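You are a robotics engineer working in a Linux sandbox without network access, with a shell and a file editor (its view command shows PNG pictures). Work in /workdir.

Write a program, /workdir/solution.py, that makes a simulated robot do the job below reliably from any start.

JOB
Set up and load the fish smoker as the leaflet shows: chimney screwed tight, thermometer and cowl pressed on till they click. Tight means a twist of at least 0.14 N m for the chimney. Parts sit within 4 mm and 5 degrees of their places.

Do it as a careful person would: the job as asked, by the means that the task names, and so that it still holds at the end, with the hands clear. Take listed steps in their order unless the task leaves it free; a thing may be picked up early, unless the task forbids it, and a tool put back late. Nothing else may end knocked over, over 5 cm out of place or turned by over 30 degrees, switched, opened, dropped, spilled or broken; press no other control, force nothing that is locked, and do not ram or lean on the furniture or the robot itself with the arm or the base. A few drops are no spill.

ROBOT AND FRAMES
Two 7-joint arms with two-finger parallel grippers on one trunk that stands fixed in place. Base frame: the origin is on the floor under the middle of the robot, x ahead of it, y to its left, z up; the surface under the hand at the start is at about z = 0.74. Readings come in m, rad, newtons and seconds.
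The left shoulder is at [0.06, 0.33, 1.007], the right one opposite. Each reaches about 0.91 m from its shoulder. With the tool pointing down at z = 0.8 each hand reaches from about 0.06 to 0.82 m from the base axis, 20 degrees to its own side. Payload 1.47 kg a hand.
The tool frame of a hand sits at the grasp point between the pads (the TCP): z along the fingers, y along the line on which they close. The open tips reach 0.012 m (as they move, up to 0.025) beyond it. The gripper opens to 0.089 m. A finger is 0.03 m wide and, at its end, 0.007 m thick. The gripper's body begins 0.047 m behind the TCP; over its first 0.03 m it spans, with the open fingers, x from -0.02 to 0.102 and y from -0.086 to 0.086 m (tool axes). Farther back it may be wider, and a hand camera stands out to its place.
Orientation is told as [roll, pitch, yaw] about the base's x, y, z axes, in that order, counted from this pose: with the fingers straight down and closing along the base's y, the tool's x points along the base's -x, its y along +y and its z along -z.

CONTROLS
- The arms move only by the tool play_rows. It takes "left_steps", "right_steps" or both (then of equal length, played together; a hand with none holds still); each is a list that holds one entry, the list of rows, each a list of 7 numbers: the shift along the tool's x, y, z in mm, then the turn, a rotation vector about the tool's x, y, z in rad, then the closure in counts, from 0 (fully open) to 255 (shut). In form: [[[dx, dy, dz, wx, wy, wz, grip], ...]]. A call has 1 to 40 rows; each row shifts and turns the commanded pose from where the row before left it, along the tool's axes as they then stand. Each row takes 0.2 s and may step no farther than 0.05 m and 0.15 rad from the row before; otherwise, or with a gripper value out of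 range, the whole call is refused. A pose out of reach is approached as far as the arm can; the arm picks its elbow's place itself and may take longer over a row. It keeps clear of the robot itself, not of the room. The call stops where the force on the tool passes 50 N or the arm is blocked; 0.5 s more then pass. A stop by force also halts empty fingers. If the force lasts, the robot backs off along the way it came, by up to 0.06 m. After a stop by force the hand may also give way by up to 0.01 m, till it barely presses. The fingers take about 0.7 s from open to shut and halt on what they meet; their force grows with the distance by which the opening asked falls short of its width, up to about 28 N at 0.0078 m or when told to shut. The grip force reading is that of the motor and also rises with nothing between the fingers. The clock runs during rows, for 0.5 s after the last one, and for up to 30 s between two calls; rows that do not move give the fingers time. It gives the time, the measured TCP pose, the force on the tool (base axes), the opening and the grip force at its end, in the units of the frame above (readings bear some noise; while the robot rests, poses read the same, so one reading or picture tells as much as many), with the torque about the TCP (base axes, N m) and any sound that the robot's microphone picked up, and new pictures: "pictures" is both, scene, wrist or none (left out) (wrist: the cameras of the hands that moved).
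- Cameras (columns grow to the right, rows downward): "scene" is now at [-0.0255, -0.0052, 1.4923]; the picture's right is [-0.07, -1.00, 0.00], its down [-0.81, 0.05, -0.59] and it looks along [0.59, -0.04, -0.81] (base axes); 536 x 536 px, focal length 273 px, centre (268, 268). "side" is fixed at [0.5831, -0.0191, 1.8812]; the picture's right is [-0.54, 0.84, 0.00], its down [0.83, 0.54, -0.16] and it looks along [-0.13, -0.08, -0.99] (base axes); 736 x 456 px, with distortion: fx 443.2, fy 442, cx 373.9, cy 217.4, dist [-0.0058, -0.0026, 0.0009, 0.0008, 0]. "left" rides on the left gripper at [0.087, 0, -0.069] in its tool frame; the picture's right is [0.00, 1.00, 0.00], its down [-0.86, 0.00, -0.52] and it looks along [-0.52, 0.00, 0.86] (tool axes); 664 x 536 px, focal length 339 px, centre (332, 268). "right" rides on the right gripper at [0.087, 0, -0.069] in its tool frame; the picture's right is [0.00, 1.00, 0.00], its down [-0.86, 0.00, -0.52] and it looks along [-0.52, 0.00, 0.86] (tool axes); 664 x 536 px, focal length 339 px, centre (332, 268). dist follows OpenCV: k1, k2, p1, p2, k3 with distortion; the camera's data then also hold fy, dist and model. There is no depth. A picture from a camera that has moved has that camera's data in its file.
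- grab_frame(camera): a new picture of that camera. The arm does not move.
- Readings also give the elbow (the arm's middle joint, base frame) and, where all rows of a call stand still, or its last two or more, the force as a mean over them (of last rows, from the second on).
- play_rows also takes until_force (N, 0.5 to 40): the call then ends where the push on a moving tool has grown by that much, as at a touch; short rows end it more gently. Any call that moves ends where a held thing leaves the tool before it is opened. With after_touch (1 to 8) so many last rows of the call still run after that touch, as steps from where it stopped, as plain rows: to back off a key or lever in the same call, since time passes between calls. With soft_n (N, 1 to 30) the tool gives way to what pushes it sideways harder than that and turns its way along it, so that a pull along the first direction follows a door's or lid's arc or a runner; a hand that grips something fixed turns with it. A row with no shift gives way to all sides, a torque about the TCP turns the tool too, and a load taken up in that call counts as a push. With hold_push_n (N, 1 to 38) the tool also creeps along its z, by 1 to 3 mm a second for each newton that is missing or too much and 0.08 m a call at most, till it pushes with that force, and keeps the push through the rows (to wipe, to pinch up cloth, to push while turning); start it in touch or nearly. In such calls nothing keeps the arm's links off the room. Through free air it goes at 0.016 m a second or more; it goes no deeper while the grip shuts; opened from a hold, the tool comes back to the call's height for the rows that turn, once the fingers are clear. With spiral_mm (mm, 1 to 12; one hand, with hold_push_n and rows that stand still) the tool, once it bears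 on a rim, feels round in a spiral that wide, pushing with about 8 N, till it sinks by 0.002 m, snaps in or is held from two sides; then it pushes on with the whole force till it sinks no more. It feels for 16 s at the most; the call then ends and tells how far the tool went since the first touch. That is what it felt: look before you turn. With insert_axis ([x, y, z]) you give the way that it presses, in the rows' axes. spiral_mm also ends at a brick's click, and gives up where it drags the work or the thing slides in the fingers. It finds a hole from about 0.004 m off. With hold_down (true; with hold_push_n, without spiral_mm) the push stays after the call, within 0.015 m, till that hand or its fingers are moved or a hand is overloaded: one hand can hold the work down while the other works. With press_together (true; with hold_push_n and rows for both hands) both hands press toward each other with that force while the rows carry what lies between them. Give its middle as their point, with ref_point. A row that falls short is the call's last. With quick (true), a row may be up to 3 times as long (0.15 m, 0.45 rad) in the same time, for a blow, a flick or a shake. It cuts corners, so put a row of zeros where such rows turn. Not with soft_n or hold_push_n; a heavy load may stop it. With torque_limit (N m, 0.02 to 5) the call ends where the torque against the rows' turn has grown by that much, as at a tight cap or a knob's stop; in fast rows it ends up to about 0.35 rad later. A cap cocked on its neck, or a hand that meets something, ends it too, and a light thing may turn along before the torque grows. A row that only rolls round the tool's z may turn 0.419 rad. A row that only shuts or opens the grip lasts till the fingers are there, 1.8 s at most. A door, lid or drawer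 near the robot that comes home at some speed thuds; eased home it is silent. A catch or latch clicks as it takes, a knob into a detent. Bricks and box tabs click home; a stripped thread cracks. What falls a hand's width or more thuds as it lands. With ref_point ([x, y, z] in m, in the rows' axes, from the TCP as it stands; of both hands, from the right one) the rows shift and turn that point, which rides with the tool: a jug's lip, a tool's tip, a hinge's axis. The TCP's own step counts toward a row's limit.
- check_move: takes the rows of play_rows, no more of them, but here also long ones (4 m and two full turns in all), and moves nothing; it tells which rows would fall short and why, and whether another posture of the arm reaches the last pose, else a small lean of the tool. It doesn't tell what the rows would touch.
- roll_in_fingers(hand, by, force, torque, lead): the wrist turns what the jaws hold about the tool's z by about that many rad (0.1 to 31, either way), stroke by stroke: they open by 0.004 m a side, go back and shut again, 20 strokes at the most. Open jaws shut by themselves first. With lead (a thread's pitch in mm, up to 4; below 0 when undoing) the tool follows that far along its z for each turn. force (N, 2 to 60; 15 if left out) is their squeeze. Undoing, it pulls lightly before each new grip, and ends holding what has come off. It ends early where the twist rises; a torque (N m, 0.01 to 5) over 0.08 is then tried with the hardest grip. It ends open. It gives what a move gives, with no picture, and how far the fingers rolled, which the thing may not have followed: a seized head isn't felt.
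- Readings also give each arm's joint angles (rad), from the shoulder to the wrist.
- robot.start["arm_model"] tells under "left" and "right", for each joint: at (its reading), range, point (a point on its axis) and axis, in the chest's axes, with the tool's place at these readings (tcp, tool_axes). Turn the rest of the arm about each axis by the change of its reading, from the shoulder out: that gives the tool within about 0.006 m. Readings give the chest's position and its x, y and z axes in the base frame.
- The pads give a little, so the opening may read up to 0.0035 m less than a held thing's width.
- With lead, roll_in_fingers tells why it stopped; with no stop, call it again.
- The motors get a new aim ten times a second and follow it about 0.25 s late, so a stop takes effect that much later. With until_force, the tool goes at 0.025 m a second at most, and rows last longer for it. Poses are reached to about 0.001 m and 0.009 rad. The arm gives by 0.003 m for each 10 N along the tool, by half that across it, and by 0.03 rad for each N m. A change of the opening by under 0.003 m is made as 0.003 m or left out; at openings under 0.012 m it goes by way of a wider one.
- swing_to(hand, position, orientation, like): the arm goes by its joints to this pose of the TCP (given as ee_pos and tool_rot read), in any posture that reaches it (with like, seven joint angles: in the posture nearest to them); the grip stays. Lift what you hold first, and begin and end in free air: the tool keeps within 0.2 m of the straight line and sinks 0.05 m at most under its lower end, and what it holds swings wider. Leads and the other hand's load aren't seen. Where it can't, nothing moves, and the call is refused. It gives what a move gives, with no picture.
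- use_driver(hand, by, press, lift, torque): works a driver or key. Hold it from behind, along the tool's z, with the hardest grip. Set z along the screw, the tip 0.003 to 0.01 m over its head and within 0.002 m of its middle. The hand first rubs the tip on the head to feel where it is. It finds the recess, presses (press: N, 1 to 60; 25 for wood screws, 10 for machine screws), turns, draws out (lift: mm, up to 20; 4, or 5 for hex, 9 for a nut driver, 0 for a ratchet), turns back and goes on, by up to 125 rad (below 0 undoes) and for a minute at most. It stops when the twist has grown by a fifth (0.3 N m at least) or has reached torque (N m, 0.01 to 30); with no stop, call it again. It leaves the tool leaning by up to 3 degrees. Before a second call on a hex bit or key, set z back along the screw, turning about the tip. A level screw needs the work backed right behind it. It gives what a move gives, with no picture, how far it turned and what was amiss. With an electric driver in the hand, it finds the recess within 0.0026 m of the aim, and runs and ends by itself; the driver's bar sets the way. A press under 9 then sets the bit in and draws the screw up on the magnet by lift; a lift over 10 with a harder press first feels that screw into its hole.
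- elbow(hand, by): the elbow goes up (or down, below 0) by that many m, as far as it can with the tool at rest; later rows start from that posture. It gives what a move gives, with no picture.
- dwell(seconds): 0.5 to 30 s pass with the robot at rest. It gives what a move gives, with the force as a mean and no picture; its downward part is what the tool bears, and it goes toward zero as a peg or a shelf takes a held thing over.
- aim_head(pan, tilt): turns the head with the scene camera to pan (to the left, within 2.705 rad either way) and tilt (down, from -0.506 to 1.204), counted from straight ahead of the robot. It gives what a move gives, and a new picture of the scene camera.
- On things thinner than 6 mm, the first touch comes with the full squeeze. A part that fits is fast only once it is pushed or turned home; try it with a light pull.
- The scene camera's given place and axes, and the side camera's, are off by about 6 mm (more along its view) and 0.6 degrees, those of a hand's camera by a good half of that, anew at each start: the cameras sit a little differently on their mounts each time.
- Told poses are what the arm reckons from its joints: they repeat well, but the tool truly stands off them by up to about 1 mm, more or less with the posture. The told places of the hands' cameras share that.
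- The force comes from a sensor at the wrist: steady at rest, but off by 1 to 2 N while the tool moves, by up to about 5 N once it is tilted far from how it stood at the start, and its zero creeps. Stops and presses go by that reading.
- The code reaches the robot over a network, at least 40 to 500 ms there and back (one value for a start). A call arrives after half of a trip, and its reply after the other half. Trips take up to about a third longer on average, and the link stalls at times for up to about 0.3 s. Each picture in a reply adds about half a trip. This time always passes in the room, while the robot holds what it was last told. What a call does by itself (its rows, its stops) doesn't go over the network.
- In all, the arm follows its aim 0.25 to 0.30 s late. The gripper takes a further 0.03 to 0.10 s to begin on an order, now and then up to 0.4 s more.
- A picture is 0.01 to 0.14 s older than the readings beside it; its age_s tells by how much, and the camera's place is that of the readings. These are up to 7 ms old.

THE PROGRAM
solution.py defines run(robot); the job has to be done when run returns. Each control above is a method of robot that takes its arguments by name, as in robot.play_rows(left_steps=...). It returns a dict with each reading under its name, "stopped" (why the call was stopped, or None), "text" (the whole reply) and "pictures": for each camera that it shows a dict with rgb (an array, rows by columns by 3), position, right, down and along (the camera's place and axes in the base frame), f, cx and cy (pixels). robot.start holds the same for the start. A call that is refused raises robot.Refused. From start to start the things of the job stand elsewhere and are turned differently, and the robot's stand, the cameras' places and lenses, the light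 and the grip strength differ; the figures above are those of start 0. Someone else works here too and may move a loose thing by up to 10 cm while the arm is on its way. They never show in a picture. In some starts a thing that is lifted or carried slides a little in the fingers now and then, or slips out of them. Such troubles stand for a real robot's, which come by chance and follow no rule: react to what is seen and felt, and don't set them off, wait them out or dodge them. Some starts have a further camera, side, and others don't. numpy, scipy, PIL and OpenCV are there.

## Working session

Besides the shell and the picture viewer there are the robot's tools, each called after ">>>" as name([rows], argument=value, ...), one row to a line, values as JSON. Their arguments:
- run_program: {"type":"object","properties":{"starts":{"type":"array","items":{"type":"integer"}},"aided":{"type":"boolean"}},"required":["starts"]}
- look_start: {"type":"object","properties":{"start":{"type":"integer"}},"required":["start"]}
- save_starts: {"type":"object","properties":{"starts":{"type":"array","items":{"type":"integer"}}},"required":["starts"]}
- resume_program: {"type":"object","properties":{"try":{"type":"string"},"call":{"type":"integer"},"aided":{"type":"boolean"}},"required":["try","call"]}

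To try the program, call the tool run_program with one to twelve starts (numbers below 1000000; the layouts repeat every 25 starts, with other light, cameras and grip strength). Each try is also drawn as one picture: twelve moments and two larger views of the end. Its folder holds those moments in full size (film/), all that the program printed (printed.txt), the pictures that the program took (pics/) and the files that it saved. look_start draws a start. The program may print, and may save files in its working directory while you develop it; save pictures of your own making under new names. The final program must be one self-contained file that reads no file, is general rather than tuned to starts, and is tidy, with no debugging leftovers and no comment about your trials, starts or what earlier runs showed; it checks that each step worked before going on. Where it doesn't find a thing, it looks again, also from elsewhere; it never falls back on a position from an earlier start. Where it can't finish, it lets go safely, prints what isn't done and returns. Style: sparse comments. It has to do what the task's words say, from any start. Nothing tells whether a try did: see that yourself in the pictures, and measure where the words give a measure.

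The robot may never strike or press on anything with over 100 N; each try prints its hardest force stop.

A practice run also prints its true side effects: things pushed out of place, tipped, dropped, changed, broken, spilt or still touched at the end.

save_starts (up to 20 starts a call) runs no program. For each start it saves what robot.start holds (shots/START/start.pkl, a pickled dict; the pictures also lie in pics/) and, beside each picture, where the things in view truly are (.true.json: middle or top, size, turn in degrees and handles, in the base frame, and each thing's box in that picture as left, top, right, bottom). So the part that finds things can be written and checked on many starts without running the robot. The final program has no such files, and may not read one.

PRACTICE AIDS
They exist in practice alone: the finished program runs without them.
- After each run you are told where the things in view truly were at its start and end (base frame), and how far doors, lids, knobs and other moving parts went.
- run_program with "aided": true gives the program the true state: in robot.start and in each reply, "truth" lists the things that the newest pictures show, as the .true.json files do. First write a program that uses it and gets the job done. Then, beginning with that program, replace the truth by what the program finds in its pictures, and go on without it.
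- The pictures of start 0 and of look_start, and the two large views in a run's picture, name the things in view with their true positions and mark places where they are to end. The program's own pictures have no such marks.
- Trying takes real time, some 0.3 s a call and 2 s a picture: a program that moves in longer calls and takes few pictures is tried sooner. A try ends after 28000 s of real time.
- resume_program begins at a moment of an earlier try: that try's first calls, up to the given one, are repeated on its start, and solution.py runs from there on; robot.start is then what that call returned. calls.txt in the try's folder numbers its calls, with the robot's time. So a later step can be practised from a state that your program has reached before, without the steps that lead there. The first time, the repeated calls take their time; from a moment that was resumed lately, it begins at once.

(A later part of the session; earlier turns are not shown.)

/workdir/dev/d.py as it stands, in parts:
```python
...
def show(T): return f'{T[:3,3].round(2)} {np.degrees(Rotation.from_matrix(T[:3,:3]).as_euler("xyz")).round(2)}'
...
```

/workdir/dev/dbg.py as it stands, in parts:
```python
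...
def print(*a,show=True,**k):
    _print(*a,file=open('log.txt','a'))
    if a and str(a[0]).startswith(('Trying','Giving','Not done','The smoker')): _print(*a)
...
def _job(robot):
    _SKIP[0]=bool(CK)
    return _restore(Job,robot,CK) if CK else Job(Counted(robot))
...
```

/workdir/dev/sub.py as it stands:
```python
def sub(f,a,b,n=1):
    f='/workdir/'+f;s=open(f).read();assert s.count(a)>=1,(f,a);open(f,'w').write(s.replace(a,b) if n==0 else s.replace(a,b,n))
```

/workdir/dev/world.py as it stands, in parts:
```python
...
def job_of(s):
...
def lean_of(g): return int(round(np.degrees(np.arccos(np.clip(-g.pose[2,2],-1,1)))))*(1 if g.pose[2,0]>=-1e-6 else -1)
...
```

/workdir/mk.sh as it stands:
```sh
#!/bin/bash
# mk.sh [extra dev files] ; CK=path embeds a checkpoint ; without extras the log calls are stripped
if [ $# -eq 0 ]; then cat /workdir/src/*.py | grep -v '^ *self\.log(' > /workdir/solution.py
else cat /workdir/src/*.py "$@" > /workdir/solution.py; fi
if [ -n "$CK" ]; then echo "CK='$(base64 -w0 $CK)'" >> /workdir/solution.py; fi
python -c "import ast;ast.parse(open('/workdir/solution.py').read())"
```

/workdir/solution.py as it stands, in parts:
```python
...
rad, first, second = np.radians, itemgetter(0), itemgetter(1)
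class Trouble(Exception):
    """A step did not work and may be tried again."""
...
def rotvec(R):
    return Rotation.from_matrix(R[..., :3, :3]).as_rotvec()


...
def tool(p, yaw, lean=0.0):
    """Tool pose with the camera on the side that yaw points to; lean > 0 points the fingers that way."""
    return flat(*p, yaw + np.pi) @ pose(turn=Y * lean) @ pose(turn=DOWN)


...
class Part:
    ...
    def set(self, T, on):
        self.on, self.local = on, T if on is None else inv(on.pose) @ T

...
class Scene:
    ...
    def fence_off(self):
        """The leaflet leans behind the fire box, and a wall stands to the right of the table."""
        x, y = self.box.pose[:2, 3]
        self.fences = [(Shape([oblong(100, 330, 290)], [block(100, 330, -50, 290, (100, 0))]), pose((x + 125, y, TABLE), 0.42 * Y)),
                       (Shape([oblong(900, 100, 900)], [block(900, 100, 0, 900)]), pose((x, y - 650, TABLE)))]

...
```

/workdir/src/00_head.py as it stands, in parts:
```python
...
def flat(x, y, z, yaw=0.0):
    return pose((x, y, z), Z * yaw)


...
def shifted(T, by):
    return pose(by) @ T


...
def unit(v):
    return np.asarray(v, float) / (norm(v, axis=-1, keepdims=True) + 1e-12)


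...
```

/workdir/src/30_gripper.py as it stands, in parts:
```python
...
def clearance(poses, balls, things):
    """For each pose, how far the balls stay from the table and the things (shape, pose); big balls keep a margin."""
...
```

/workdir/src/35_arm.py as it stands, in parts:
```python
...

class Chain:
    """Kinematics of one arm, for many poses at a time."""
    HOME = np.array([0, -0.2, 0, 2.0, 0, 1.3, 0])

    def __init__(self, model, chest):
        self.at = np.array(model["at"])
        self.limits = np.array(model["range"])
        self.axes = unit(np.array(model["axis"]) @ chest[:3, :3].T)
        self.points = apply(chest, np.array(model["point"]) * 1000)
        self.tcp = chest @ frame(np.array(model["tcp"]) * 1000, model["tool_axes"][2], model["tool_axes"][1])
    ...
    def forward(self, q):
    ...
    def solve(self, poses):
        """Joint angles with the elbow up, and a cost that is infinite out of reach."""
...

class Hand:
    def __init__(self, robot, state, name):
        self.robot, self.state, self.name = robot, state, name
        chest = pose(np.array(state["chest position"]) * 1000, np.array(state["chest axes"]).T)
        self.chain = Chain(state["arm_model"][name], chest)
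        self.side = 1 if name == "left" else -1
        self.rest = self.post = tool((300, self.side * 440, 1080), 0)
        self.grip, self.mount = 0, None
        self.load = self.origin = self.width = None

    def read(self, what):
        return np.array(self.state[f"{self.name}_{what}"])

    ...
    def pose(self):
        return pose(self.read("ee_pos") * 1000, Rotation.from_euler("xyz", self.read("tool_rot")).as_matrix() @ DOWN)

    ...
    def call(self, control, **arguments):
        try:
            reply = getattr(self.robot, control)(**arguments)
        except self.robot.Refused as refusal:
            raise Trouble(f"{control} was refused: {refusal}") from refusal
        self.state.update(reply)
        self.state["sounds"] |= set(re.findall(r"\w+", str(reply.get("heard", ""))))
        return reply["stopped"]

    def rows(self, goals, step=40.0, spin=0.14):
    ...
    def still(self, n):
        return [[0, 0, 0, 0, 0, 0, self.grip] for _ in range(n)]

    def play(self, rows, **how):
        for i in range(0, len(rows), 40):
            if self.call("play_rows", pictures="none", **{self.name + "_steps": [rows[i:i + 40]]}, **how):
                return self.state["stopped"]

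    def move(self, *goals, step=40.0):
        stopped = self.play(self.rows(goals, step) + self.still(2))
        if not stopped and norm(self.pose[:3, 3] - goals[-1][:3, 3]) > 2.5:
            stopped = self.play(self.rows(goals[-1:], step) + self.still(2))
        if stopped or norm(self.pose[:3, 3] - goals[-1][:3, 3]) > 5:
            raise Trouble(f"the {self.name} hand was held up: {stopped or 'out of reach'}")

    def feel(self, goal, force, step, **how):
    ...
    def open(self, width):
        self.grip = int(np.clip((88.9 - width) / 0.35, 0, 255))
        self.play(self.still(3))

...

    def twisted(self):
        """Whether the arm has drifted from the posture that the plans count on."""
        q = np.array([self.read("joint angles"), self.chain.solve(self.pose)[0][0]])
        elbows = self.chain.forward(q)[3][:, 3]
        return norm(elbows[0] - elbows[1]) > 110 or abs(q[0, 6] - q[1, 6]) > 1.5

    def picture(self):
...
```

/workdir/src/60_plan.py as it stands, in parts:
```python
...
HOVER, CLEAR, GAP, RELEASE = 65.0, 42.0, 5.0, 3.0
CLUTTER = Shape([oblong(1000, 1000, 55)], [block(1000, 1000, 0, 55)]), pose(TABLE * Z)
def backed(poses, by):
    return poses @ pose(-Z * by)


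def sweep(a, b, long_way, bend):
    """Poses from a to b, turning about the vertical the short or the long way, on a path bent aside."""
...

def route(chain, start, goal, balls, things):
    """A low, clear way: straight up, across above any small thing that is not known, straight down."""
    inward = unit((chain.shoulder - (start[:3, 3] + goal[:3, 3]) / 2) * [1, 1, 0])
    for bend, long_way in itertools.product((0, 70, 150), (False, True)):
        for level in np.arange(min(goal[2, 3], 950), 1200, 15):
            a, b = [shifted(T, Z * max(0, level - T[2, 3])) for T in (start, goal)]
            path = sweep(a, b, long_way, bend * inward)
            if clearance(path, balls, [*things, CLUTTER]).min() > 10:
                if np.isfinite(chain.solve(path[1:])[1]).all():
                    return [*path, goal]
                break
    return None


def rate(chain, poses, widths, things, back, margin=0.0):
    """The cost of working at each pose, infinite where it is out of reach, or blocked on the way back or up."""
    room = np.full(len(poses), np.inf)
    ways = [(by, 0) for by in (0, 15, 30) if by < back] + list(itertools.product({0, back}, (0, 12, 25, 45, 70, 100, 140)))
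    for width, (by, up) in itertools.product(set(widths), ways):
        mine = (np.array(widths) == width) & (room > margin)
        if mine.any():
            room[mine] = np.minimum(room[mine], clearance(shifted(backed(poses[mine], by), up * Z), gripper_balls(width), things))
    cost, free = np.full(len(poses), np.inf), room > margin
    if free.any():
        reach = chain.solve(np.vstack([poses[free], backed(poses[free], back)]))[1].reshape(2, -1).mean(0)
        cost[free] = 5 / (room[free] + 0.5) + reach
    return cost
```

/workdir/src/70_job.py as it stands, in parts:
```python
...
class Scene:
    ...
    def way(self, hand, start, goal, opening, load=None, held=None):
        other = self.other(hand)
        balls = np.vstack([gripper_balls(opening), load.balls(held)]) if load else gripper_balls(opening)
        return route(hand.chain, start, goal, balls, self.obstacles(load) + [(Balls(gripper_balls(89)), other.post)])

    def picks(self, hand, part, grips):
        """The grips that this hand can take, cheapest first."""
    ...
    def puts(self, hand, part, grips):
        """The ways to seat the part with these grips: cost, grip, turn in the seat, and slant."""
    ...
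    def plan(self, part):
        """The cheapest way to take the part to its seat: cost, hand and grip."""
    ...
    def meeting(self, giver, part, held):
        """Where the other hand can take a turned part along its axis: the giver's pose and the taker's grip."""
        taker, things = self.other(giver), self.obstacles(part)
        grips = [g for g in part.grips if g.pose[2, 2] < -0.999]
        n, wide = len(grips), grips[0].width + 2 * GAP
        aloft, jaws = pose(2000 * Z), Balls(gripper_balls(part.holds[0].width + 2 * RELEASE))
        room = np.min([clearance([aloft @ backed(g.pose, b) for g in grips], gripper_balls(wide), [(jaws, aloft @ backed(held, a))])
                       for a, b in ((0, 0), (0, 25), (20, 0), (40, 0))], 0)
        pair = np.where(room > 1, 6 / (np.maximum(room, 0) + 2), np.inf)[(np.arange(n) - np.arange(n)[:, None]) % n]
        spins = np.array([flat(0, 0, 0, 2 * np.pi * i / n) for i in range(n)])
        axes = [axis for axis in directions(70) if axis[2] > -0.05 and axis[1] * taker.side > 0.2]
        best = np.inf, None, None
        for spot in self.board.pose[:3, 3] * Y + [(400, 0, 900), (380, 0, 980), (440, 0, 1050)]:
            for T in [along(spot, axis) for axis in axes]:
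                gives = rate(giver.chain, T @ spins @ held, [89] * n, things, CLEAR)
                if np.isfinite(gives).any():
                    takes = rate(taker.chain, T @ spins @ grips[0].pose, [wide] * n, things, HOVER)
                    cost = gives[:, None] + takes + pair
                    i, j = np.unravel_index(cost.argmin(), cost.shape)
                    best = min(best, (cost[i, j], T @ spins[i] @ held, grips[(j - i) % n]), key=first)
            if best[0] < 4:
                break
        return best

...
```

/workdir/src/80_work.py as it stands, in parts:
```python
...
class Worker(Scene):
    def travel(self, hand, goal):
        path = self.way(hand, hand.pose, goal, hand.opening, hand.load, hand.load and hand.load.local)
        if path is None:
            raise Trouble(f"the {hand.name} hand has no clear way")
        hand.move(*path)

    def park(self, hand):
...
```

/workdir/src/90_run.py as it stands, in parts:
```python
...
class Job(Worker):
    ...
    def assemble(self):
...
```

```bash
cd /workdir; python dev/tx.py 24 74 436 447 j; python dev/tx.py 24 63 44 50 j; grep -n -A22 "^--- 117 " runs/024_start51/texts.txt | cut -c1-250
```

```text
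436 play_ r [0.43,-0.1703,1.0498] [0.0,0.436,3.141] [-0.4,-0.2,0.0] 0.0888 [0.333,-0.564,0.14,2.457,-0.155,0.857,0.546] [-0.049, -0.36, 1.2831] 
438 play_ r [0.4813,0.0943,0.875] [-0.004,-0.002,-0.351] [-0.7,0.2,0.4] 0.0888 [0.794,0.517,-0.005,1.607,0.0,1.021,-2.002] [0.1939, -0.1942, 1.2361] 
440 play_ r [0.4812,0.0952,0.8749] [0.0,-0.004,-3.133] [-1.0,0.2,0.1] 0.0888 [1.136,0.56,-0.433,1.597,0.264,1.044,0.618] [0.163, -0.162, 1.23] 
442 play_ r [0.4764,0.1356,0.8681] [-0.001,0.348,1.74] [-0.9,-0.1,0.7] 0.0888 [1.292,0.965,-0.682,1.038,0.265,1.489,2.147] [0.1649, -0.085, 1.14] 
444 play_ r [0.3504,-0.2733,1.0424] [-0.005,0.115,2.751] [-0.9,0.2,0.4] 0.0888 [1.295,-1.012,-0.648,2.409,-0.648,1.592,1.265] [0.0289, -0.5569, 1.198]  the right forearm leant on something, up to 35 N stopped in row 18 (right hand): the arm was blocked (forearm on something outside); the co
445 play_ r [0.2915,-0.285,1.1004] [-0.009,0.119,2.749] [-0.9,0.2,0.4] 0.0888 [1.251,-1.103,-0.44,2.337,-0.522,1.805,1.29] [0.0061, -0.5649, 1.1809] 
446 swing r [0.3001,-0.4402,1.0797] [-0.004,-0.002,-3.138] [-0.3,0.4,0.6] 0.0888 [-0.408,-0.728,-0.016,2.332,-0.007,1.541,-0.422] [-0.0829, -0.2689, 1.2611] 
447 play_ l [0.3006,0.4398,1.0791] [0.004,-0.003,-3.14] [-0.2,0.0,0.8] 0.0487 [-0.14,-0.744,-0.187,2.33,-0.124,1.552,-0.274] [-0.1, 0.3169, 1.257] 
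44 play_ r [0.4451,0.1683,0.8518] [0.009,-0.025,-1.56] [0.1,0.0,0.0] 0.0701 [0.278,0.93,0.991,1.386,-0.803,1.264,-0.244] [0.29, -0.219, 1.1589] 
46 play_ r [0.4841,0.1688,0.837] [0.021,-0.026,-1.552] [0.3,0.3,-0.2] 0.0701 [0.325,1.005,0.935,1.248,-0.826,1.279,-0.326] [0.297, -0.2059, 1.138] 
48 play_ r [0.3307,-0.3355,1.0594] [0.007,-0.002,-2.871] [0.2,-0.1,0.1] 0.0701 [-2.059,1.021,2.51,2.342,-0.539,1.703,0.37] [-0.019, -0.546, 1.196]  the right forearm leant on something, up to 23 N stopped in row 21 (right hand): the arm was blocked; the commanded pose is now the measure
49 play_ r [0.2704,-0.3341,1.0992] [0.007,0.003,-2.871] [-0.1,0.2,-0.1] 0.0701 [-2.114,1.122,2.691,2.321,-0.431,1.873,0.415] [-0.0459, -0.55, 1.1771] 
50 swing r [0.2997,-0.4395,1.0806] [0.004,0.0,-3.14] [0.3,0.0,-0.3] 0.0701 [-0.408,-0.733,-0.01,2.334,-0.01,1.541,-0.417] [-0.085, -0.268, 1.2599] 
1978:--- 117 play_rows {'pictures': 'none'}
1979-time: 255.3
1980-left_ee_pos: [0.3009, 0.4397, 1.08]
1981-left_tool_rot: [0.003, -0.007, 3.14]
1982-left_force: [0.3, 0.0, -0.1]
1983-left_wrist_torque: [0.0, 0.04, 0.0]
1984-left_opening: 0.0888
1985-left_grasp_force: 0.2
1986-left_joint angles: [-0.089, -0.747, -0.216, 2.323, -0.145, 1.56, -0.25]
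1987-left_elbow: [-0.1021, 0.3269, 1.257]
1988-right_ee_pos: [0.6769, 0.0815, 0.9947]
1989-right_tool_rot: [-0.017, 0.27, 3.065]
1990-right_force: [0.1, 0.2, -0.9]
1991-right_wrist_torque: [-0.03, 0.01, -0.01]
1992-right_opening: 0.0061
1993-right_grasp_force: 27.8
1994-right_joint angles: [0.59, 1.082, 0.264, 0.377, -0.407, 1.485, 0.757]
1995-right_elbow: [0.287, -0.1622, 1.0999]
1996-right hand out of reach, approached as far as the arm can: row 4 (row 4: the arm is stretched; short by 0.012 m and 0.0 rad)
1997-right joints allow a turn about the tool's z of: [2.443, -3.84]
1998-chest position: [-0.0001, 0.0001, 1.007]
1999-chest axes: [[1.0, 0.0, 0.0], [0.0, 1.0, 0.0], [0.0, 0.0, 1.0]]
2000-head pan, tilt: [-0.269, 1.005]
```

```bash
cd /workdir; cat dev/sub.py; python - <<'E'
exec(open('/workdir/dev/sub.py').read())
sub('src/35_arm.py','''        self.state.update(reply)
        self.state["sounds"] |= set(re.findall(r"\\w+", str(reply.get("heard", ""))))
        return reply["stopped"]
''','''        self.state.update(reply)
        self.state["sounds"] |= set(re.findall(r"\\w+", str(reply.get("heard", ""))))
        return reply["stopped"] or OUT_OF_REACH * (OUT_OF_REACH in reply["text"])
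''')
sub('src/35_arm.py','''class Hand:
''','''class Hand:
''')
sub('src/35_arm.py','''class Chain:
''','''OUT_OF_REACH = "out of reach"


class Chain:
''')
sub('src/35_arm.py','''            if self.call("play_rows", pictures="none", **{self.name + "_steps": [rows[i:i + 40]]}, **how):
                return self.state["stopped"]

    def move(self, *goals, step=40.0):
        stopped = self.play(self.rows(goals, step) + self.still(2))
        if not stopped and norm(self.pose[:3, 3] - goals[-1][:3, 3]) > 2.5:
            stopped = self.play(self.rows(goals[-1:], step) + self.still(2))
        if stopped or norm(self.pose[:3, 3] - goals[-1][:3, 3]) > 5:
            raise Trouble(f"the {self.name} hand was held up: {stopped or 'out of reach'}")
''','''            stopped = self.call("play_rows", pictures="none", **{self.name + "_steps": [rows[i:i + 40]]}, **how)
            if stopped:
                return stopped

    def move(self, *goals, step=40.0):
        """Goes through the goals; where a row falls a little short, it goes on from there."""
        for _ in range(3):
            stopped = self.play(self.rows(goals, step) + self.still(2))
            gaps = [norm(self.pose[:3, 3] - T[:3, 3]) + 20 * norm(rotvec(inv(T) @ self.pose)) for T in goals]
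            if stopped not in (None, OUT_OF_REACH) or min(gaps) > 20:
                break
            if gaps[-1] < 3:
                return
            goals = goals[min(np.argmin(gaps) + 1, len(goals) - 1):]
        if stopped not in (None, OUT_OF_REACH) or gaps[-1] > 6:
            raise Trouble(f"the {self.name} hand was held up: {stopped or OUT_OF_REACH}")

    def follow(self, path):
        """Goes along a path through free air in stretches, raising the elbow wherever it has sunk aside."""
        for stretch in np.array_split(path, 1 + len(path) // 9):
            self.move(*stretch)
            self.log("sag", self.name, self.sag())
            if self.sag() > 70:
                self.call("elbow", hand=self.name, by=0.3)
                self.log("sag after", self.name, self.sag())
''')
sub('src/35_arm.py','''    def twisted(self):
        """Whether the arm has drifted from the posture that the plans count on."""
        q = np.array([self.read("joint angles"), self.chain.solve(self.pose)[0][0]])
        elbows = self.chain.forward(q)[3][:, 3]
        return norm(elbows[0] - elbows[1]) > 110 or abs(q[0, 6] - q[1, 6]) > 1.5
''','''    def sag(self):
        """How far the elbow is from the place that the plans count on."""
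        elbows = self.chain.forward(np.array([self.read("joint angles"), self.chain.solve(self.pose)[0][0]]))[3][:, 3]
        return norm(elbows[0] - elbows[1])

    def twisted(self):
        return self.sag() > 110 or abs(self.read("joint angles")[6] - self.chain.solve(self.pose)[0][0, 6]) > 1.5
''')
sub('src/60_plan.py','chain.solve(path[1:])','chain.solve(path[int(level <= start[2, 3]):])')
sub('src/80_work.py','''            raise Trouble(f"the {hand.name} hand has no clear way")
        hand.move(*path)''','''            raise Trouble(f"the {hand.name} hand has no clear way")
        hand.follow(path)''')
sub('src/80_work.py','''                hand.move(*path)
                return turn, slant''','''                hand.follow(path)
                return turn, slant''')
E
cat >> dev/dbg.py <<'E'
Hand.log=lambda h,*a: print('   ',*[round(x,1) if isinstance(x,float) else x for x in a],h.pose[:3,3],h.read('joint angles'),h.read('elbow')*1000)
E
sed -i '/^CK=None$/d' dev/dbg.py; echo "CK=None" >> dev/dbg.py
cat > dev/e1.py <<'E'
def run(robot):
    J=_job(robot);J.fence_off();L,R=J.hands
    J.park(L);J.park(R)
    for T in (tool((445,168,900),rad(90)),tool((481,95,900),rad(160)),tool((481,95,900),0),tool((476,135,900),rad(-80),rad(20)),R.rest,tool((600,180,930),0,rad(25)),tool((580,-26,1000),rad(0),rad(25)),R.rest):
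        print('goal',T[:3,3]);t=J.state['time']
        J.travel(R,T);print(J.state['time']-t)
E
CK=runs/024_start74/ck_018_survey.pkl ./mk.sh dev/dbg.py dev/e1.py; tail -c 300 solution.py | head -c 100; (cd dev; python t2.py 0 1 2 3 4 5 6 7 8 9 10 11 12 > /tmp/t2a.txt 2>&1 &) 
```

```text
def sub(f,a,b,n=1):
    f='/workdir/'+f;s=open(f).read();assert s.count(a)>=1,(f,a);open(f,'w').write(s.replace(a,b) if n==0 else s.replace(a,b,n))
AAAAAAAAAA8D+UdJRiTk6JdJQoTmiGaIlLAIWUaIuHlFKUKEsBSwRLBIaUaJOJQ4DLZHPT8hiXP5j2hq1O/e8/lZwuLhD1iD/v6B
```

>>> resume_program(try="024_start74", call=18)

```text
start 74: the program ran to its end; ended at 99 s after 27 calls; force stops 0; side effects: none; picture: runs/025_start74/film.png
truly, at the start (base frame, m): fire box middle [0.585, -0.027, 0.767], turned -91.0 degrees; drip plate middle [0.469, 0.349, 0.766], turned -146.0 degrees; smoke chamber middle [0.641, -0.338, 0.811], turned -89.0 degrees; wood chip pan middle [0.449, 0.152, 0.755], turned 7.0 degrees; wood chip pan middle [0.523, 0.177, 0.755], turned -90.0 degrees; sprat rod middle [0.647, 0.36, 0.81], turned -90.0 degrees; salmon rod middle [0.648, 0.196, 0.814], turned -90.0 degrees; sprat rod middle [0.647, 0.319, 0.81], turned -90.0 degrees; sprat rod middle [0.647, 0.278, 0.81], turned -90.0 degrees; salmon rod middle [0.648, 0.155, 0.814], turned -90.0 degrees; sprat rod middle [0.648, 0.237, 0.81], turned -90.0 degrees; smoker lid middle [0.469, -0.342, 0.764], turned -89.0 degrees; thermometer middle [0.472, 0.104, 0.752], turned 129.0 degrees; chimney middle [0.418, -0.046, 0.778], turned -99.0 degrees; chimney cowl middle [0.432, -0.115, 0.766], turned -81.0 degrees; fittings holder middle [0.418, -0.046, 0.763], turned -99.0 degrees
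truly, at the end (base frame, m): fire box middle [0.585, -0.027, 0.767], turned -91.0 degrees; drip plate middle [0.469, 0.349, 0.766], turned -146.0 degrees; smoke chamber middle [0.641, -0.338, 0.811], turned -89.0 degrees; wood chip pan middle [0.449, 0.152, 0.755], turned 7.0 degrees; wood chip pan middle [0.523, 0.177, 0.755], turned -90.0 degrees; sprat rod middle [0.647, 0.36, 0.81], turned -90.0 degrees; salmon rod middle [0.648, 0.196, 0.814], turned -90.0 degrees; sprat rod middle [0.647, 0.319, 0.81], turned -90.0 degrees; sprat rod middle [0.647, 0.278, 0.81], turned -90.0 degrees; salmon rod middle [0.648, 0.155, 0.814], turned -90.0 degrees; sprat rod middle [0.648, 0.237, 0.81], turned -90.0 degrees; smoker lid middle [0.469, -0.342, 0.764], turned -89.0 degrees; thermometer middle [0.472, 0.104, 0.752], turned 129.0 degrees; chimney middle [0.418, -0.046, 0.778], turned -99.0 degrees; chimney cowl middle [0.432, -0.115, 0.766], turned -81.0 degrees; smoker tray middle [0.554, -0.34, 0.746], turned -89.0 degrees
```

```bash
cd /workdir; cat runs/025_start74/log.txt; grep -A24 "elbow {" runs/025_start74/texts.txt | head -30 | cut -c1-200; cat /tmp/t2a.txt
```

```text
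    sag right 0.9 [ 357.7 -320.  1066.2] [ 0.  -0.8  0.   2.5  0.   1.3  0. ] [-111.9 -334.9 1250.1]
    sag right 70.7 [ 299.4 -439.6 1079.9] [-0.1 -0.8 -0.2  2.3 -0.2  1.6 -0.2] [-106.2 -331.  1253.9]
    sag after right 20.3 [ 299.3 -439.4 1079.9] [-0.3 -0.7 -0.1  2.3 -0.   1.5 -0.4] [ -91.1 -283.  1258.9]
goal [445. 168. 900.]
    sag right 52.7 [ 345.9 -247.4 1023.7] [-0.  -0.7  0.2  2.4  0.1  1.3 -0.4] [ -77.2 -314.8 1270.9]
    sag right 5.7 [398.3 -23.3 956.4] [ 0.1 -0.   0.6  2.1  0.   1.1 -0.4] [  89.  -296.9 1300.9]
    sag right 63.4 [445.2 167.5 899.1] [ 0.5  0.7  0.6  1.4 -0.4  1.2 -0.4] [ 239.2 -199.9 1205.9]
7.5
goal [481.  95. 900.]
    sag right 77.0 [463.1 130.6 900.7] [ 0.3  0.6  0.7  1.5 -0.4  1.2 -1.1] [ 247.  -230.9 1216. ]
    sag after right 25.3 [463.1 130.8 899.9] [ 0.7  0.6  0.3  1.5 -0.1  1.1 -1.2] [ 208.1 -200.2 1230.2]
    sag right 34.9 [481.1  95.  900.2] [ 0.5  0.5  0.4  1.6 -0.2  1.1 -1.9] [ 215.1 -222.9 1238.1]
5.899999999999999
goal [481.  95. 900.]
    sag right 20.6 [481.   95.2 900.2] [ 0.6  0.5  0.2  1.6 -0.1  1.1 -1. ] [ 205.  -213.1 1239.1]
    sag right 5.1 [481.3  94.5 900.4] [ 0.7  0.5  0.1  1.6 -0.   1.1  0. ] [ 194.1 -202.9 1241.1]
    sag right 10.4 [480.8  95.2 899.6] [ 0.9  0.5 -0.1  1.6  0.1  1.1  0.8] [ 182.1 -192.  1241. ]
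7.799999999999997
goal [476. 135. 900.]
    sag right 27.8 [478.7 117.5 900.2] [ 1.1  0.6 -0.3  1.5 -0.   1.1  1.6] [ 165.  -158.9 1226.9]
    sag right 31.0 [475.9 134.7 899.8] [ 1.1  0.9 -0.4  1.   0.   1.5  2.3] [ 184.9 -106.1 1158. ]
4.799999999999997
goal [ 300. -440. 1080.]
    sag right 7.8 [417.  -56.9 993.8] [ 1.2 -0.1 -0.4  2.  -0.3  1.2  1.8] [  90.2 -311.8 1303.1]
    sag right 183.7 [ 349.4 -280.1 1044.4] [ 1.1 -0.9 -0.6  2.4 -0.5  1.5  1.1] [ -10.8 -523.  1222. ]
    sag after right 63.6 [ 349.  -279.8 1044.5] [ 0.5 -0.7 -0.2  2.4 -0.2  1.4  0.8] [ -70.8 -423.  1258. ]
    sag right 199.6 [ 299.4 -440.2 1080.3] [ 0.5 -0.9 -0.5  2.3 -0.4  1.7  0.1] [-109.1 -458.1 1215.9]
    sag after right 90.5 [ 299.6 -440.  1080.3] [ 0.  -0.8 -0.3  2.3 -0.2  1.6 -0.2] [-108.9 -351.  1250.8]
10.200000000000003
goal [600. 180. 930.]
    sag right 18.3 [ 399.7 -232.8 1030.5] [ 0.2 -0.5  0.1  2.4  0.   1.2  0.3] [ -46.2 -343.9 1285. ]
    sag right 16.5 [514.4   3.3 973.2] [ 0.3  0.2  0.4  1.9 -0.4  0.9  0.9] [ 142. -283. 1289.]
    sag right 28.9 [598.9 179.7 929.8] [ 0.7  0.8  0.3  1.1 -0.7  1.1  1.1] [ 247.1 -161.9 1165.9]
7.900000000000006
goal [ 580.  -26. 1000.]
    sag right 29.7 [588.3  61.5 977.6] [ 0.4  0.4  0.4  1.6 -0.6  0.9  1. ] [ 204.1 -245.  1253. ]
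    sag right 16.0 [ 580.4  -25.8 1000.1] [ 0.3  0.2  0.4  1.9 -0.4  0.8  0.9] [ 155.  -284.9 1285.2]
3.8999999999999915
goal [ 300. -440. 1080.]
    sag right 19.8 [ 431.  -247.  1041.8] [ 0.1 -0.5  0.1  2.4  0.   1.1  0.2] [ -35.9 -334.  1289.2]
    sag right 72.9 [ 299.9 -440.2 1080.7] [-0.1 -0.8 -0.2  2.3 -0.2  1.6 -0.2] [-104.9 -334.1 1255. ]
    sag after right 22.7 [ 299.9 -439.8 1080.5] [-0.3 -0.7 -0.1  2.3 -0.1  1.5 -0.4] [ -91.2 -286.1 1259.9]
6.800000000000011
--- 21 elbow {'hand': 'right', 'by': 0.3}
time: 44.6
left_ee_pos: [0.2997, 0.4402, 1.0781]
left_tool_rot: [0.004, -0.002, 3.14]
left_force: [0.1, 0.3, 0.1]
left_wrist_torque: [-0.04, 0.02, 0.01]
left_opening: 0.0888
left_grasp_force: 0.1
left_joint angles: [-0.25, -0.738, -0.119, 2.337, -0.077, 1.541, -0.337]
left_elbow: [-0.0949, 0.2969, 1.259]
right_ee_pos: [0.2993, -0.4394, 1.0799]
right_tool_rot: [0.0, -0.002, 3.138]
right_force: [0.0, -0.3, 0.4]
right_wrist_torque: [0.03, 0.01, 0.01]
right_opening: 0.0888
right_grasp_force: 0.0
right_joint angles: [-0.323, -0.737, -0.068, 2.335, -0.045, 1.543, -0.368]
right_elbow: [-0.0911, -0.283, 1.2589]
right hand out of reach, approached as far as the arm can: row 1
chest position: [0.0001, 0.0002, 1.007]
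chest axes: [[1.0, 0.0, 0.0], [0.0, 1.0, 0.0], [0.0, 0.0, 1.0]]
head pan, tilt: [-0.028, 0.757]
--- 22 play_rows {'pictures': 'none'}
time: 47.1
left_ee_pos: [0.2997, 0.4402, 1.0782]
--
--- 26 elbow {'hand': 'right', 'by': 0.3}
time: 55.7
left_ee_pos: [0.2997, 0.4402, 1.0782]
left_tool_rot: [0.004, -0.002, 3.14]
 0 |pa r1|pa r1|pl l2|ch r0|sp l2|sp l1|sp l1|sp l1|sa l1|sa l1|li r1|ch l6H v3|th l6H v3 pr0|co l1 v3 pr0 15
 1 |pa r1|pa r1|pl r1|ch r0|sp NONE(relay)|sp r1|sp r1|sp r1|sa r3|sa r1|li r0|ch l4H v3|th r4 v3 pr15|co r1 v3 pr0 21
 2 |pa l1|pa r1|pl r1|ch r0|sp r2|sp l1|sp r1|sp r1|sa r1|sa r1|li r0|ch l5H v3|th l7H v3 pr0|co r2 v3 pr0 19
 3 |pa r1|pa r1|pl r1|ch r0|sp l2|sp r2|sp l2|sp r1|sa r1|sa r1|li r0|ch l4H v3|th r1 v3 pr0|co r1 v3 pr0 23
 4 |pa l2|pa r1|pl l1|ch r0|sp l1|sp l1|sp l1|sp l1|sa l1|sa l1|li r1|ch l4H v3|th l1 v3 pl0|co r1 v3 pr0 12
 5 |pa r1|pa r1|pl l1|ch r0|sp l2|sp l1|sp l1|sp l1|sa l1|sa l1|li r1|ch l4H v3|th r1 v3 pl0|co r2 v3 pr0 10
```

```bash
cd /workdir; cat > dev/h1.py <<'E'
from world import *
sys.argv=[0,0]
import re
def calls(d):
    for b in open(d+'/texts.txt').read().split('--- ')[1:]:
        L=b.strip().split('\n');yield int(L[0].split()[0]),L[0],{l.split(':')[0]:l.split(':',1)[1].strip() for l in L[1:] if ':' in l},L[1:]
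J=job_of(0)
def pts(h,q):
    R,p,ax,P=h.chain.forward(np.array([q]));P=P[0];z=R[0][:,2]
    return np.array([P[3]+(P[5]-P[3])*s for s in (0,.25,.5,.75,1)]+[p[0]-z*b for b in (250,200,150,100)])
print(J.hands[0].chain.forward(np.array([[0,0,0,1.5,0,1.5,0]]))[3].round(),J.hands[0].chain.forward(np.array([[0,0,0,1.5,0,1.5,0]]))[1])
for d in sorted(glob.glob('/workdir/runs/02[34]_start*')):
    if not os.path.exists(d+'/texts.txt'): continue
    for n,h,v,L in calls(d):
        A,B=[pts(h,eval(v[h.name+'_joint angles'])) for h in J.hands]
        D=norm(A[:,None]-B,axis=2)
        if D.min()<230: print(d[-8:],n,round(D.min()),np.unravel_index(D.argmin(),D.shape)[0],np.unravel_index(D.argmin(),D.shape)[1],'arm',round(D[:6,:6].min()),'MEET' if any('other arm' in l for l in L) else '')
E
cd dev; python h1.py; cat /tmp/t2a.txt | tail -7; python tx.py 24 63 326 345 j
```

```text
[[[  60.  330. 1007.]
  [  60.  330. 1007.]
  [  60.  330. 1300.]
  [ 113.  330. 1300.]
  [ 449.  330. 1402.]
  [ 449.  330. 1402.]
  [ 538.  330. 1316.]]] [[ 558.72  329.79 1167.93]]
_start29 318 227 8 8 arm 421 
_start29 320 229 8 8 arm 424 
_start29 321 195 8 8 arm 391 
_start29 322 198 8 8 arm 394 
_start29 323 195 8 8 arm 391 
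_start29 324 224 8 8 arm 422 
_start32 66 225 8 5 arm 325 
_start32 68 225 8 5 arm 325 
_start32 69 229 8 5 arm 330 
_start32 95 225 8 5 arm 324 
_start32 97 225 8 5 arm 324 
_start32 98 227 8 5 arm 327 
_start32 101 229 8 5 arm 330 
_start32 121 227 8 5 arm 328 
_start32 123 227 8 5 arm 327 
_start32 124 227 8 5 arm 328 
_start32 128 228 8 5 arm 330 
_start32 152 224 8 5 arm 323 
_start32 154 224 8 5 arm 323 
_start32 181 226 8 5 arm 324 
_start32 183 226 8 5 arm 324 
_start32 184 228 8 5 arm 330 
_start32 187 228 8 5 arm 330 
_start37 66 216 8 5 arm 309 
_start37 68 216 8 5 arm 309 
_start37 318 203 8 8 arm 282 
_start37 320 207 8 8 arm 285 
_start37 321 175 8 8 arm 259 
_start37 322 174 8 8 arm 258 
_start37 323 174 8 8 arm 258 
_start37 324 196 8 8 arm 266 
_start37 374 230 5 8 arm 304 
_start50 313 200 5 8 arm 298 
_start50 315 200 5 8 arm 297 
_start50 317 199 5 8 arm 296 
_start50 421 227 8 8 arm 310 
_start50 424 197 8 8 arm 297 
_start50 425 197 8 8 arm 297 
_start50 426 197 8 8 arm 298 
_start50 427 225 8 8 arm 293 
_start50 509 224 8 8 arm 305 
_start50 510 224 8 8 arm 306 
_start50 511 224 8 8 arm 306 
_start56 61 217 8 5 arm 300 
_start57 104 225 8 5 arm 328 
_start57 106 225 8 5 arm 328 
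_start57 107 219 8 5 arm 321 
_start63 328 229 8 8 arm 286 
_start63 331 199 8 8 arm 268 
_start63 332 199 8 8 arm 267 
_start63 333 198 8 8 arm 267 
_start63 334 223 8 8 arm 272 MEET
_start63 335 223 8 8 arm 272 MEET
_start63 336 223 8 8 arm 272 
_start63 337 228 3 2 arm 228 
_start63 338 222 3 2 arm 222 
_start63 339 217 3 2 arm 217 
_start63 340 217 3 2 arm 217 
_start63 341 227 3 2 arm 227 
_start63 411 210 8 8 arm 399 
_start63 413 214 8 8 arm 402 
_start63 414 181 8 8 arm 372 
_start63 415 182 8 8 arm 372 
_start63 416 181 8 8 arm 372 
_start63 417 210 8 8 arm 404 
 3 |pa r1|pa r1|pl r1|ch r0|sp l2|sp r2|sp l2|sp r1|sa r1|sa r1|li r0|ch l4H v3|th r1 v3 pr0|co r1 v3 pr0 23
 4 |pa l2|pa r1|pl l1|ch r0|sp l1|sp l1|sp l1|sp l1|sa l1|sa l1|li r1|ch l4H v3|th l1 v3 pl0|co r1 v3 pr0 12
 5 |pa r1|pa r1|pl l1|ch r0|sp l2|sp l1|sp l1|sp l1|sa l1|sa l1|li r1|ch l4H v3|th r1 v3 pl0|co r2 v3 pr0 10
 6 |pa r1|pa r1|pl r1|ch r0|sp r1|sp r1|sp l1|sp l1|sa l1|sa r1|li r1|ch l5H v3|th l7H v3 pr0|co l1 v3 pr0 14
 7 |pa r1|pa r1|pl r1|ch r0|sp l5|sp l3|sp l2|sp l1|sa r2|sa l2|li r1|ch r1 v3|th l1 v3 pr15|co r1 v3 pr0 14
 8 |pa r1|pa r1|pl l1|ch r0|sp l3|sp l1|sp l1|sp l1|sa l2|sa l1|li r0|ch l4H v3|th r1 v3 pr0|co r1 v3 pr0 11
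 9 |pa l1|pa r1|pl l1|ch r0|sp l2|sp l1|sp l1|sp l1|sa l2|sa r1|li r0|ch l5H v3|th l6H v3 pr0|co r1 v3 pr0 12
326 play_ r [0.2991,-0.4408,1.0787] [-0.002,0.002,3.14] [0.3,0.3,-0.1] 0.0381 [-0.682,-0.747,0.159,2.337,0.11,1.546,-0.565] [-0.0599, -0.2219, 1.2569] 
327 play_ r [0.4491,-0.0844,0.9879] [-0.44,0.372,-1.489] [0.3,0.1,-0.1] 0.0381 [-0.038,0.229,0.417,1.756,0.365,1.525,-1.435] [0.174, -0.313, 1.282] 
328 play_ r [0.4342,-0.0758,0.9629] [-0.44,0.372,-1.48] [0.3,0.0,0.1] 0.0381 [-0.024,0.211,0.428,1.848,0.379,1.447,-1.452] [0.1689, -0.311, 1.2829] 
330 play_ r [0.4357,-0.0774,0.9658] [-0.442,0.363,-1.472] [0.1,-0.1,0.0] 0.0381 [-0.023,0.216,0.426,1.831,0.365,1.464,-1.447] [0.1701, -0.3111, 1.283] 
331 play_ r [0.4168,-0.0669,0.9324] [-0.45,0.365,-1.475] [0.5,-0.1,-0.2] 0.0381 [-0.005,0.213,0.44,1.937,0.386,1.365,-1.459] [0.168, -0.308, 1.2831] 
332 play_ r [0.4173,-0.0663,0.9328] [-0.45,0.365,-1.475] [1.0,-0.7,1.0] 0.0279 [-0.003,0.213,0.44,1.936,0.384,1.365,-1.456] [0.169, -0.3081, 1.2831] 
333 play_ l [0.3776,-0.062,0.8867] [-1.285,1.004,2.569] [-2.9,1.4,0.6] 0.0418 [1.119,0.796,0.311,1.607,-1.206,1.95,2.0] [0.1519, 0.103, 1.176] 
334 play_ l [0.3508,-0.0868,0.8924] [-1.284,1.002,2.569] [-2.8,1.2,0.7] 0.0418 [1.164,0.852,0.349,1.503,-1.201,2.028,1.983] [0.144, 0.0911, 1.1629]  left hand out of reach, approached as far as the arm can: row 2 (row 2: the arm would meet
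337 play_ r [0.4818,-0.0483,0.8639] [0.0,0.005,-0.787] [0.3,0.1,0.2] 0.0279 [0.148,0.276,0.463,2.04,-0.155,0.86,-1.656] [0.1801, -0.288, 1.2759] 
338 play_ r [0.4829,-0.0493,0.8441] [0.0,-0.004,-0.783] [0.3,0.2,0.2] 0.0279 [0.159,0.311,0.45,2.056,-0.188,0.813,-1.637] [0.189, -0.286, 1.271] 
339 play_ r [0.4834,-0.0488,0.8192] [0.0,-0.004,-0.783] [0.5,-0.1,0.5] 0.0279 [0.173,0.361,0.435,2.07,-0.225,0.754,-1.613] [0.202, -0.2829, 1.2639] T
340 play_ r [0.4834,-0.0488,0.8192] [-0.002,-0.004,-0.783] [0.3,0.0,0.1] 0.036 [0.173,0.361,0.435,2.07,-0.225,0.754,-1.613] [0.202, -0.2829, 1.2639] 
341 play_ r [0.4828,-0.0493,0.861] [0.0,0.002,-0.783] [0.3,0.3,0.1] 0.036 [0.147,0.281,0.463,2.042,-0.164,0.855,-1.656] [0.1818, -0.288, 1.275] 
342 play_ r [0.3003,-0.4393,1.0813] [0.004,0.002,-3.141] [0.5,0.1,0.3] 0.036 [0.049,-0.782,-0.297,2.325,-0.211,1.573,-0.166] [-0.1099, -0.3541, 1.2499] 
343 play_ l [0.3511,-0.0867,0.903] [-1.284,1.002,2.569] [-2.8,1.4,0.5] 0.0415 [1.164,0.829,0.349,1.508,-1.201,2.035,1.969] [0.1422, 0.0941, 1.1679]  left hand out of reach, approached as far as the arm can: row 1 (row 1: the arm would meet
344 play_ l [0.2993,0.4403,1.0798] [0.0,0.0,3.142] [-0.2,0.2,-0.1] 0.0418 [0.733,-1.056,-0.614,2.288,-0.538,1.784,0.272] [-0.093, 0.509, 1.189] 
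```

```bash
cd /workdir; cat /tmp/t2a.txt | tail -3; python - <<'E'
exec(open('/workdir/dev/sub.py').read())
s=open('/workdir/src/60_plan.py').read()
a=s.index('def route(');b=s.index('def rate(')
new='''def route(chain, start, goal, balls, things):
    """A low, clear way: straight up, across above any small thing that is not known, straight down.
    At the edge of the reach it leaves the last of the climb till it is under way."""
    def clear(path):
        return clearance(path, balls, [*things, CLUTTER]).min() > 10

    inward = unit((chain.shoulder - (start[:3, 3] + goal[:3, 3]) / 2) * [1, 1, 0])
    for bend, long_way in itertools.product((0, 70, 150), (False, True)):
        for level in np.arange(min(goal[2, 3], 950), 1200, 15):
            a, b = [shifted(T, Z * max(0, level - T[2, 3])) for T in (start, goal)]
            path = sweep(a, b, long_way, bend * inward)
            if clear(path):
                for _ in range(5):
                    if np.isfinite(chain.solve(path[int(path[0, 2, 3] <= start[2, 3]):])[1]).all():
                        return [*path, goal]
                    path[:, 2, 3] -= min(15, path[0, 2, 3] - start[2, 3]) * np.maximum(1 - np.arange(len(path)) / 3, 0)
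                    if not clear(path):
                        break
                break
    return None


'''
open('/workdir/src/60_plan.py','w').write(s[:a]+new+s[b:])
sub('src/70_job.py','''                gives = rate(giver.chain, T @ spins @ held, [89] * n, things, CLEAR)
''','''                crossing = giver.side * (spot[1] - backed(T @ spins @ held, 250)[:, 1, 3])
                gives = rate(giver.chain, T @ spins @ held, [89] * n, things, CLEAR) + np.maximum(crossing + 60, 0) / 30
''')
E
cd dev; python t2.py 1 10 11 12 13 14 15 16 > /tmp/t2a.txt 2>&1 & cd dev; python t2.py 17 18 19 20 21 22 23 24 > /tmp/t2b.txt 2>&1; wait; cat /tmp/t2a.txt /tmp/t2b.txt
```

```text
 9 |pa l1|pa r1|pl l1|ch r0|sp l2|sp l1|sp l1|sp l1|sa l2|sa r1|li r0|ch l5H v3|th l6H v3 pr0|co r1 v3 pr0 12
10 |pa r1|pa r1|pl r1|ch r0|sp l1|sp l1|sp l1|sp l0|sa l1|sa l1|li r1|ch r1 v3|th r1 v3 pr0|co l1 v3 pr0 11
11 |pa r1|pa r1|pl r1|ch r0|sp r2|sp l1|sp l1|sp l1|sa r1|sa l1|li r1|ch r1 v3|th r1 v3 pr0|co l1 v3 pr0 16
 1 |pa r1|pa r1|pl r1|ch r0|sp NONE(relay)|sp r1|sp r1|sp r1|sa r3|sa r1|li r0|ch l4H v3|th r4 v3 pr15|co r1 v3 pr0 26
10 |pa r1|pa r1|pl r1|ch r0|sp l1|sp l1|sp l1|sp l0|sa l1|sa l1|li r1|ch r1 v3|th r1 v3 pr0|co l1 v3 pr0 12
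11 |pa r1|pa r1|pl r1|ch r0|sp r1|sp l1|sp l1|sp l1|sa r1|sa r1|li r1|ch r1 v3|th r1 v3 pr0|co l1 v3 pr0 12
12 |pa r1|pa r1|pl r1|ch r0|sp r1|sp l1|sp l1|sp l0|sa r1|sa l1|li r1|ch l7H v3|th r3 v3 pr0|co l1 v3 pr0 13
13 |pa r1|pa r1|pl l1|ch r0|sp l2|sp l1|sp l1|sp l1|sa l1|sa l1|li r1|ch l4H v3|th l8 v3 pl0|co r1 v3 pr0 10
14 |pa r1|pa r1|pl r1|ch r0|sp r2|sp l2|sp r2|sp l1|sa r2|sa r1|li r0|ch l4H v3|th l6H v3 pr0|co r1 v3 pr0 14
15 |pa l1|pa r1|pl l1|ch r0|sp r3|sp l2|sp l2|sp l1|sa l3|sa r1|li r0|ch r0 v3|th r1 v3 pr0|co r1 v3 pr0 13
16 |pa r1|pa r1|pl r1|ch r0|sp r2|sp l2|sp r1|sp r1|sa r2|sa r1|li r0|ch l5H v3|th r1 v3 pr0|co r2 v3 pr0 15
12 |pa r1|pa r1|pl r1|ch r0|sp r1|sp l1|sp l1|sp l0|sa l1|sa r1|li r1|ch l7H v3|th r3 v3 pr0|co l1 v3 pr0 17
17 |pa r1|pa r1|pl r1|ch r0|sp r2|sp r2|sp l2|sp l1|sa r1|sa r1|li r0|ch r0 v3|th l6H v3 pr0|co r1 v3 pr0 18
18 |pa r1|pa r1|pl r1|ch r0|sp l3|sp r3|sp l2|sp r2|sa r1|sa r1|li r1|ch l5H v3|th l8H v3 pr0|co r1 v3 pr0 15
19 |pa r1|pa r1|pl r1|ch r0|sp l4|sp r2|sp l1|sp r1|sa l2|sa r1|li r1|ch l4H v3|th r1 v3 pr15|co r1 v3 pr0 14
20 |pa r1|pa r1|pl l1|ch r0|sp l2|sp l1|sp l1|sp l1|sa r2|sa l1|li r0|ch l4H v3|th r1 v3 pr0|co l2 v3 pr0 12
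21 |pa l2|pa r1|pl l2|ch r0|sp r1|sp r1|sp r1|sp l1|sa r1|sa r1|li r1|ch l5H v3|th l4 v3 pr0|co l1 v3 pr0 12
22 |pa r1|pa r1|pl l3|ch r0|sp l2|sp l1|sp l1|sp l1|sa r2|sa l1|li r0|ch l5H v3|th r6H v3 pl0|co r1 v3 pr0 11
23 |pa r1|pa r1|pl r1|ch r0|sp r1|sp l0|sp l1|sp l0|sa r1|sa l1|li r2|ch l8H v3|th l6H v3 pr0|co l1 v3 pr0 13
24 |pa r1|pa NONE(relay)|pl l1|ch r0|sp l1|sp l1|sp l1|sp l0|sa l1|sa l1|li r1|ch r0 v3|th l11 v3 pl0|co r1 v3 pr0 13bash: cd: dev: No such file or directory
```

```bash
cd /workdir/dev; cat > a5.py <<'E'
from world import *
Scene.log=lambda *a:None
s=int(sys.argv[1]);J=job_of(s);J.fence_off()
J.board.set(flat(J.box.pose[0,3]-160,J.box.pose[1,3],740,-np.pi/2),None)
print(show(J.box.pose),show(J.stand.pose))
def go(P,b,pl):
    if P[0] is J.sprats[0]:
        for p in P:
            print(p.pose[:3,3])
            for q in pl:
                p.base,p.place=b,q
                o=[]
                for h in J.hands:
                    pk=J.picks(h,p,p.grips);pt=J.puts(h,p,[g for c,g in pk]) if pk else []
                    o.append((h.name,len(pk),len(pt),[ (lean_of(g),round(c,1)) for c,g in pk[:3]],[(lean_of(w[1]),round(w[0],1)) for w in pt[:3]]))
                print('   ',q[0,3],round(J.plan(p)[0],1),o)
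        sys.exit()
    for p,q in zip(P,pl):
        p.base,p.place=b,q;p.set(p.seat,b);p.done=True
J.survey=lambda *a:None;J.fit_in=go;Job.assemble(J)
E
python a5.py 1 | sed 's/np.float64//g'
```

```text
[ 656. -205.  740.] [ 0.  0. 10.] [683.67 104.17 740.  ] [  0.   0. -94.]
[691. 206. 838.]
    -80.0 2.5 [('left', 5, 3, [(0, (0.3)), (15, (0.5)), (25, (1.1))], [(35, (0.5)), (25, (1.3)), (35, (1.8))]), ('right', 2, 6, [(55, (1.8)), (45, (2.4))], [(45, (0.8)), (45, (0.8)), (45, (1.5))])]
    -16.0 2.4 [('left', 5, 8, [(0, (0.3)), (15, (0.5)), (25, (1.1))], [(55, (0.7)), (35, (1.0)), (35, (1.1))]), ('right', 2, 16, [(55, (1.8)), (45, (2.4))], [(45, (0.2)), (45, (0.2)), (55, (0.5))])]
    16.0 3.0 [('left', 5, 6, [(0, (0.3)), (15, (0.5)), (25, (1.1))], [(55, (0.8)), (55, (1.4)), (55, (1.4))]), ('right', 2, 12, [(55, (1.8)), (45, (2.4))], [(45, (0.3)), (55, (0.6)), (45, (0.7))])]
    80.0 inf [('left', 5, 0, [(0, (0.3)), (15, (0.5)), (25, (1.1))], []), ('right', 2, 0, [(55, (1.8)), (45, (2.4))], [])]
[688. 165. 838.]
    -80.0 1.9 [('left', 6, 4, [(0, (0.3)), (15, (0.5)), (25, (1.1))], [(35, (0.5)), (-30, (0.8)), (25, (1.3))]), ('right', 4, 18, [(45, (1.2)), (35, (1.4)), (55, (1.4))], [(-30, (0.4)), (-30, (0.4)), (35, (0.5))])]
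    -16.0 1.4 [('left', 6, 10, [(0, (0.3)), (15, (0.5)), (25, (1.1))], [(55, (0.7)), (35, (1.0)), (35, (1.1))]), ('right', 4, 32, [(45, (1.2)), (35, (1.4)), (55, (1.4))], [(-30, (0.1)), (-30, (0.1)), (35, (0.2))])]
    16.0 1.5 [('left', 6, 6, [(0, (0.3)), (15, (0.5)), (25, (1.1))], [(55, (0.8)), (55, (1.4)), (55, (1.4))]), ('right', 4, 24, [(45, (1.2)), (35, (1.4)), (55, (1.4))], [(-30, (0.3)), (35, (0.3)), (45, (0.3))])]
    80.0 inf [('left', 6, 0, [(0, (0.3)), (15, (0.5)), (25, (1.1))], []), ('right', 4, 0, [(45, (1.2)), (35, (1.4)), (55, (1.4))], [])]
[685. 125. 838.]
    -80.0 1.4 [('left', 7, 7, [(0, (0.3)), (15, (0.5)), (25, (1.0))], [(35, (0.5)), (-30, (0.8)), (45, (0.8))]), ('right', 5, 24, [(35, (0.9)), (25, (1.1)), (45, (1.1))], [(25, (0.4)), (25, (0.4)), (-30, (0.4))])]
    -16.0 1.1 [('left', 7, 14, [(0, (0.3)), (15, (0.5)), (25, (1.0))], [(45, (0.3)), (55, (0.7)), (45, (0.9))]), ('right', 5, 40, [(35, (0.9)), (25, (1.1)), (45, (1.1))], [(25, (0.1)), (25, (0.1)), (-30, (0.1))])]
    16.0 1.2 [('left', 7, 9, [(0, (0.3)), (15, (0.5)), (25, (1.0))], [(55, (0.8)), (45, (1.1)), (45, (1.1))]), ('right', 5, 30, [(35, (0.9)), (25, (1.1)), (45, (1.1))], [(25, (0.3)), (-30, (0.3)), (35, (0.3))])]
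    80.0 inf [('left', 7, 0, [(0, (0.3)), (15, (0.5)), (25, (1.0))], []), ('right', 5, 0, [(35, (0.9)), (25, (1.1)), (45, (1.1))], [])]
[682.  84. 838.]
    -80.0 1.1 [('left', 8, 7, [(0, (0.5)), (15, (0.5)), (25, (0.9))], [(35, (0.5)), (-30, (0.8)), (45, (0.8))]), ('right', 7, 36, [(25, (0.7)), (35, (0.9)), (45, (1.1))], [(25, (0.4)), (25, (0.4)), (15, (0.4))])]
    -16.0 0.8 [('left', 8, 14, [(0, (0.5)), (15, (0.5)), (25, (0.9))], [(45, (0.3)), (55, (0.7)), (45, (0.9))]), ('right', 7, 56, [(25, (0.7)), (35, (0.9)), (45, (1.1))], [(15, (0.1)), (-15, (0.1)), (15, (0.1))])]
    16.0 1.0 [('left', 8, 9, [(0, (0.5)), (15, (0.5)), (25, (0.9))], [(55, (0.8)), (45, (1.1)), (45, (1.1))]), ('right', 7, 42, [(25, (0.7)), (35, (0.9)), (45, (1.1))], [(25, (0.3)), (-15, (0.3)), (15, (0.3))])]
    80.0 inf [('left', 8, 0, [(0, (0.5)), (15, (0.5)), (25, (0.9))], []), ('right', 7, 4, [(25, (0.7)), (35, (0.9)), (45, (1.1))], [(-15, (3.8)), (15, (3.9)), (-15, (4.6))])]
```

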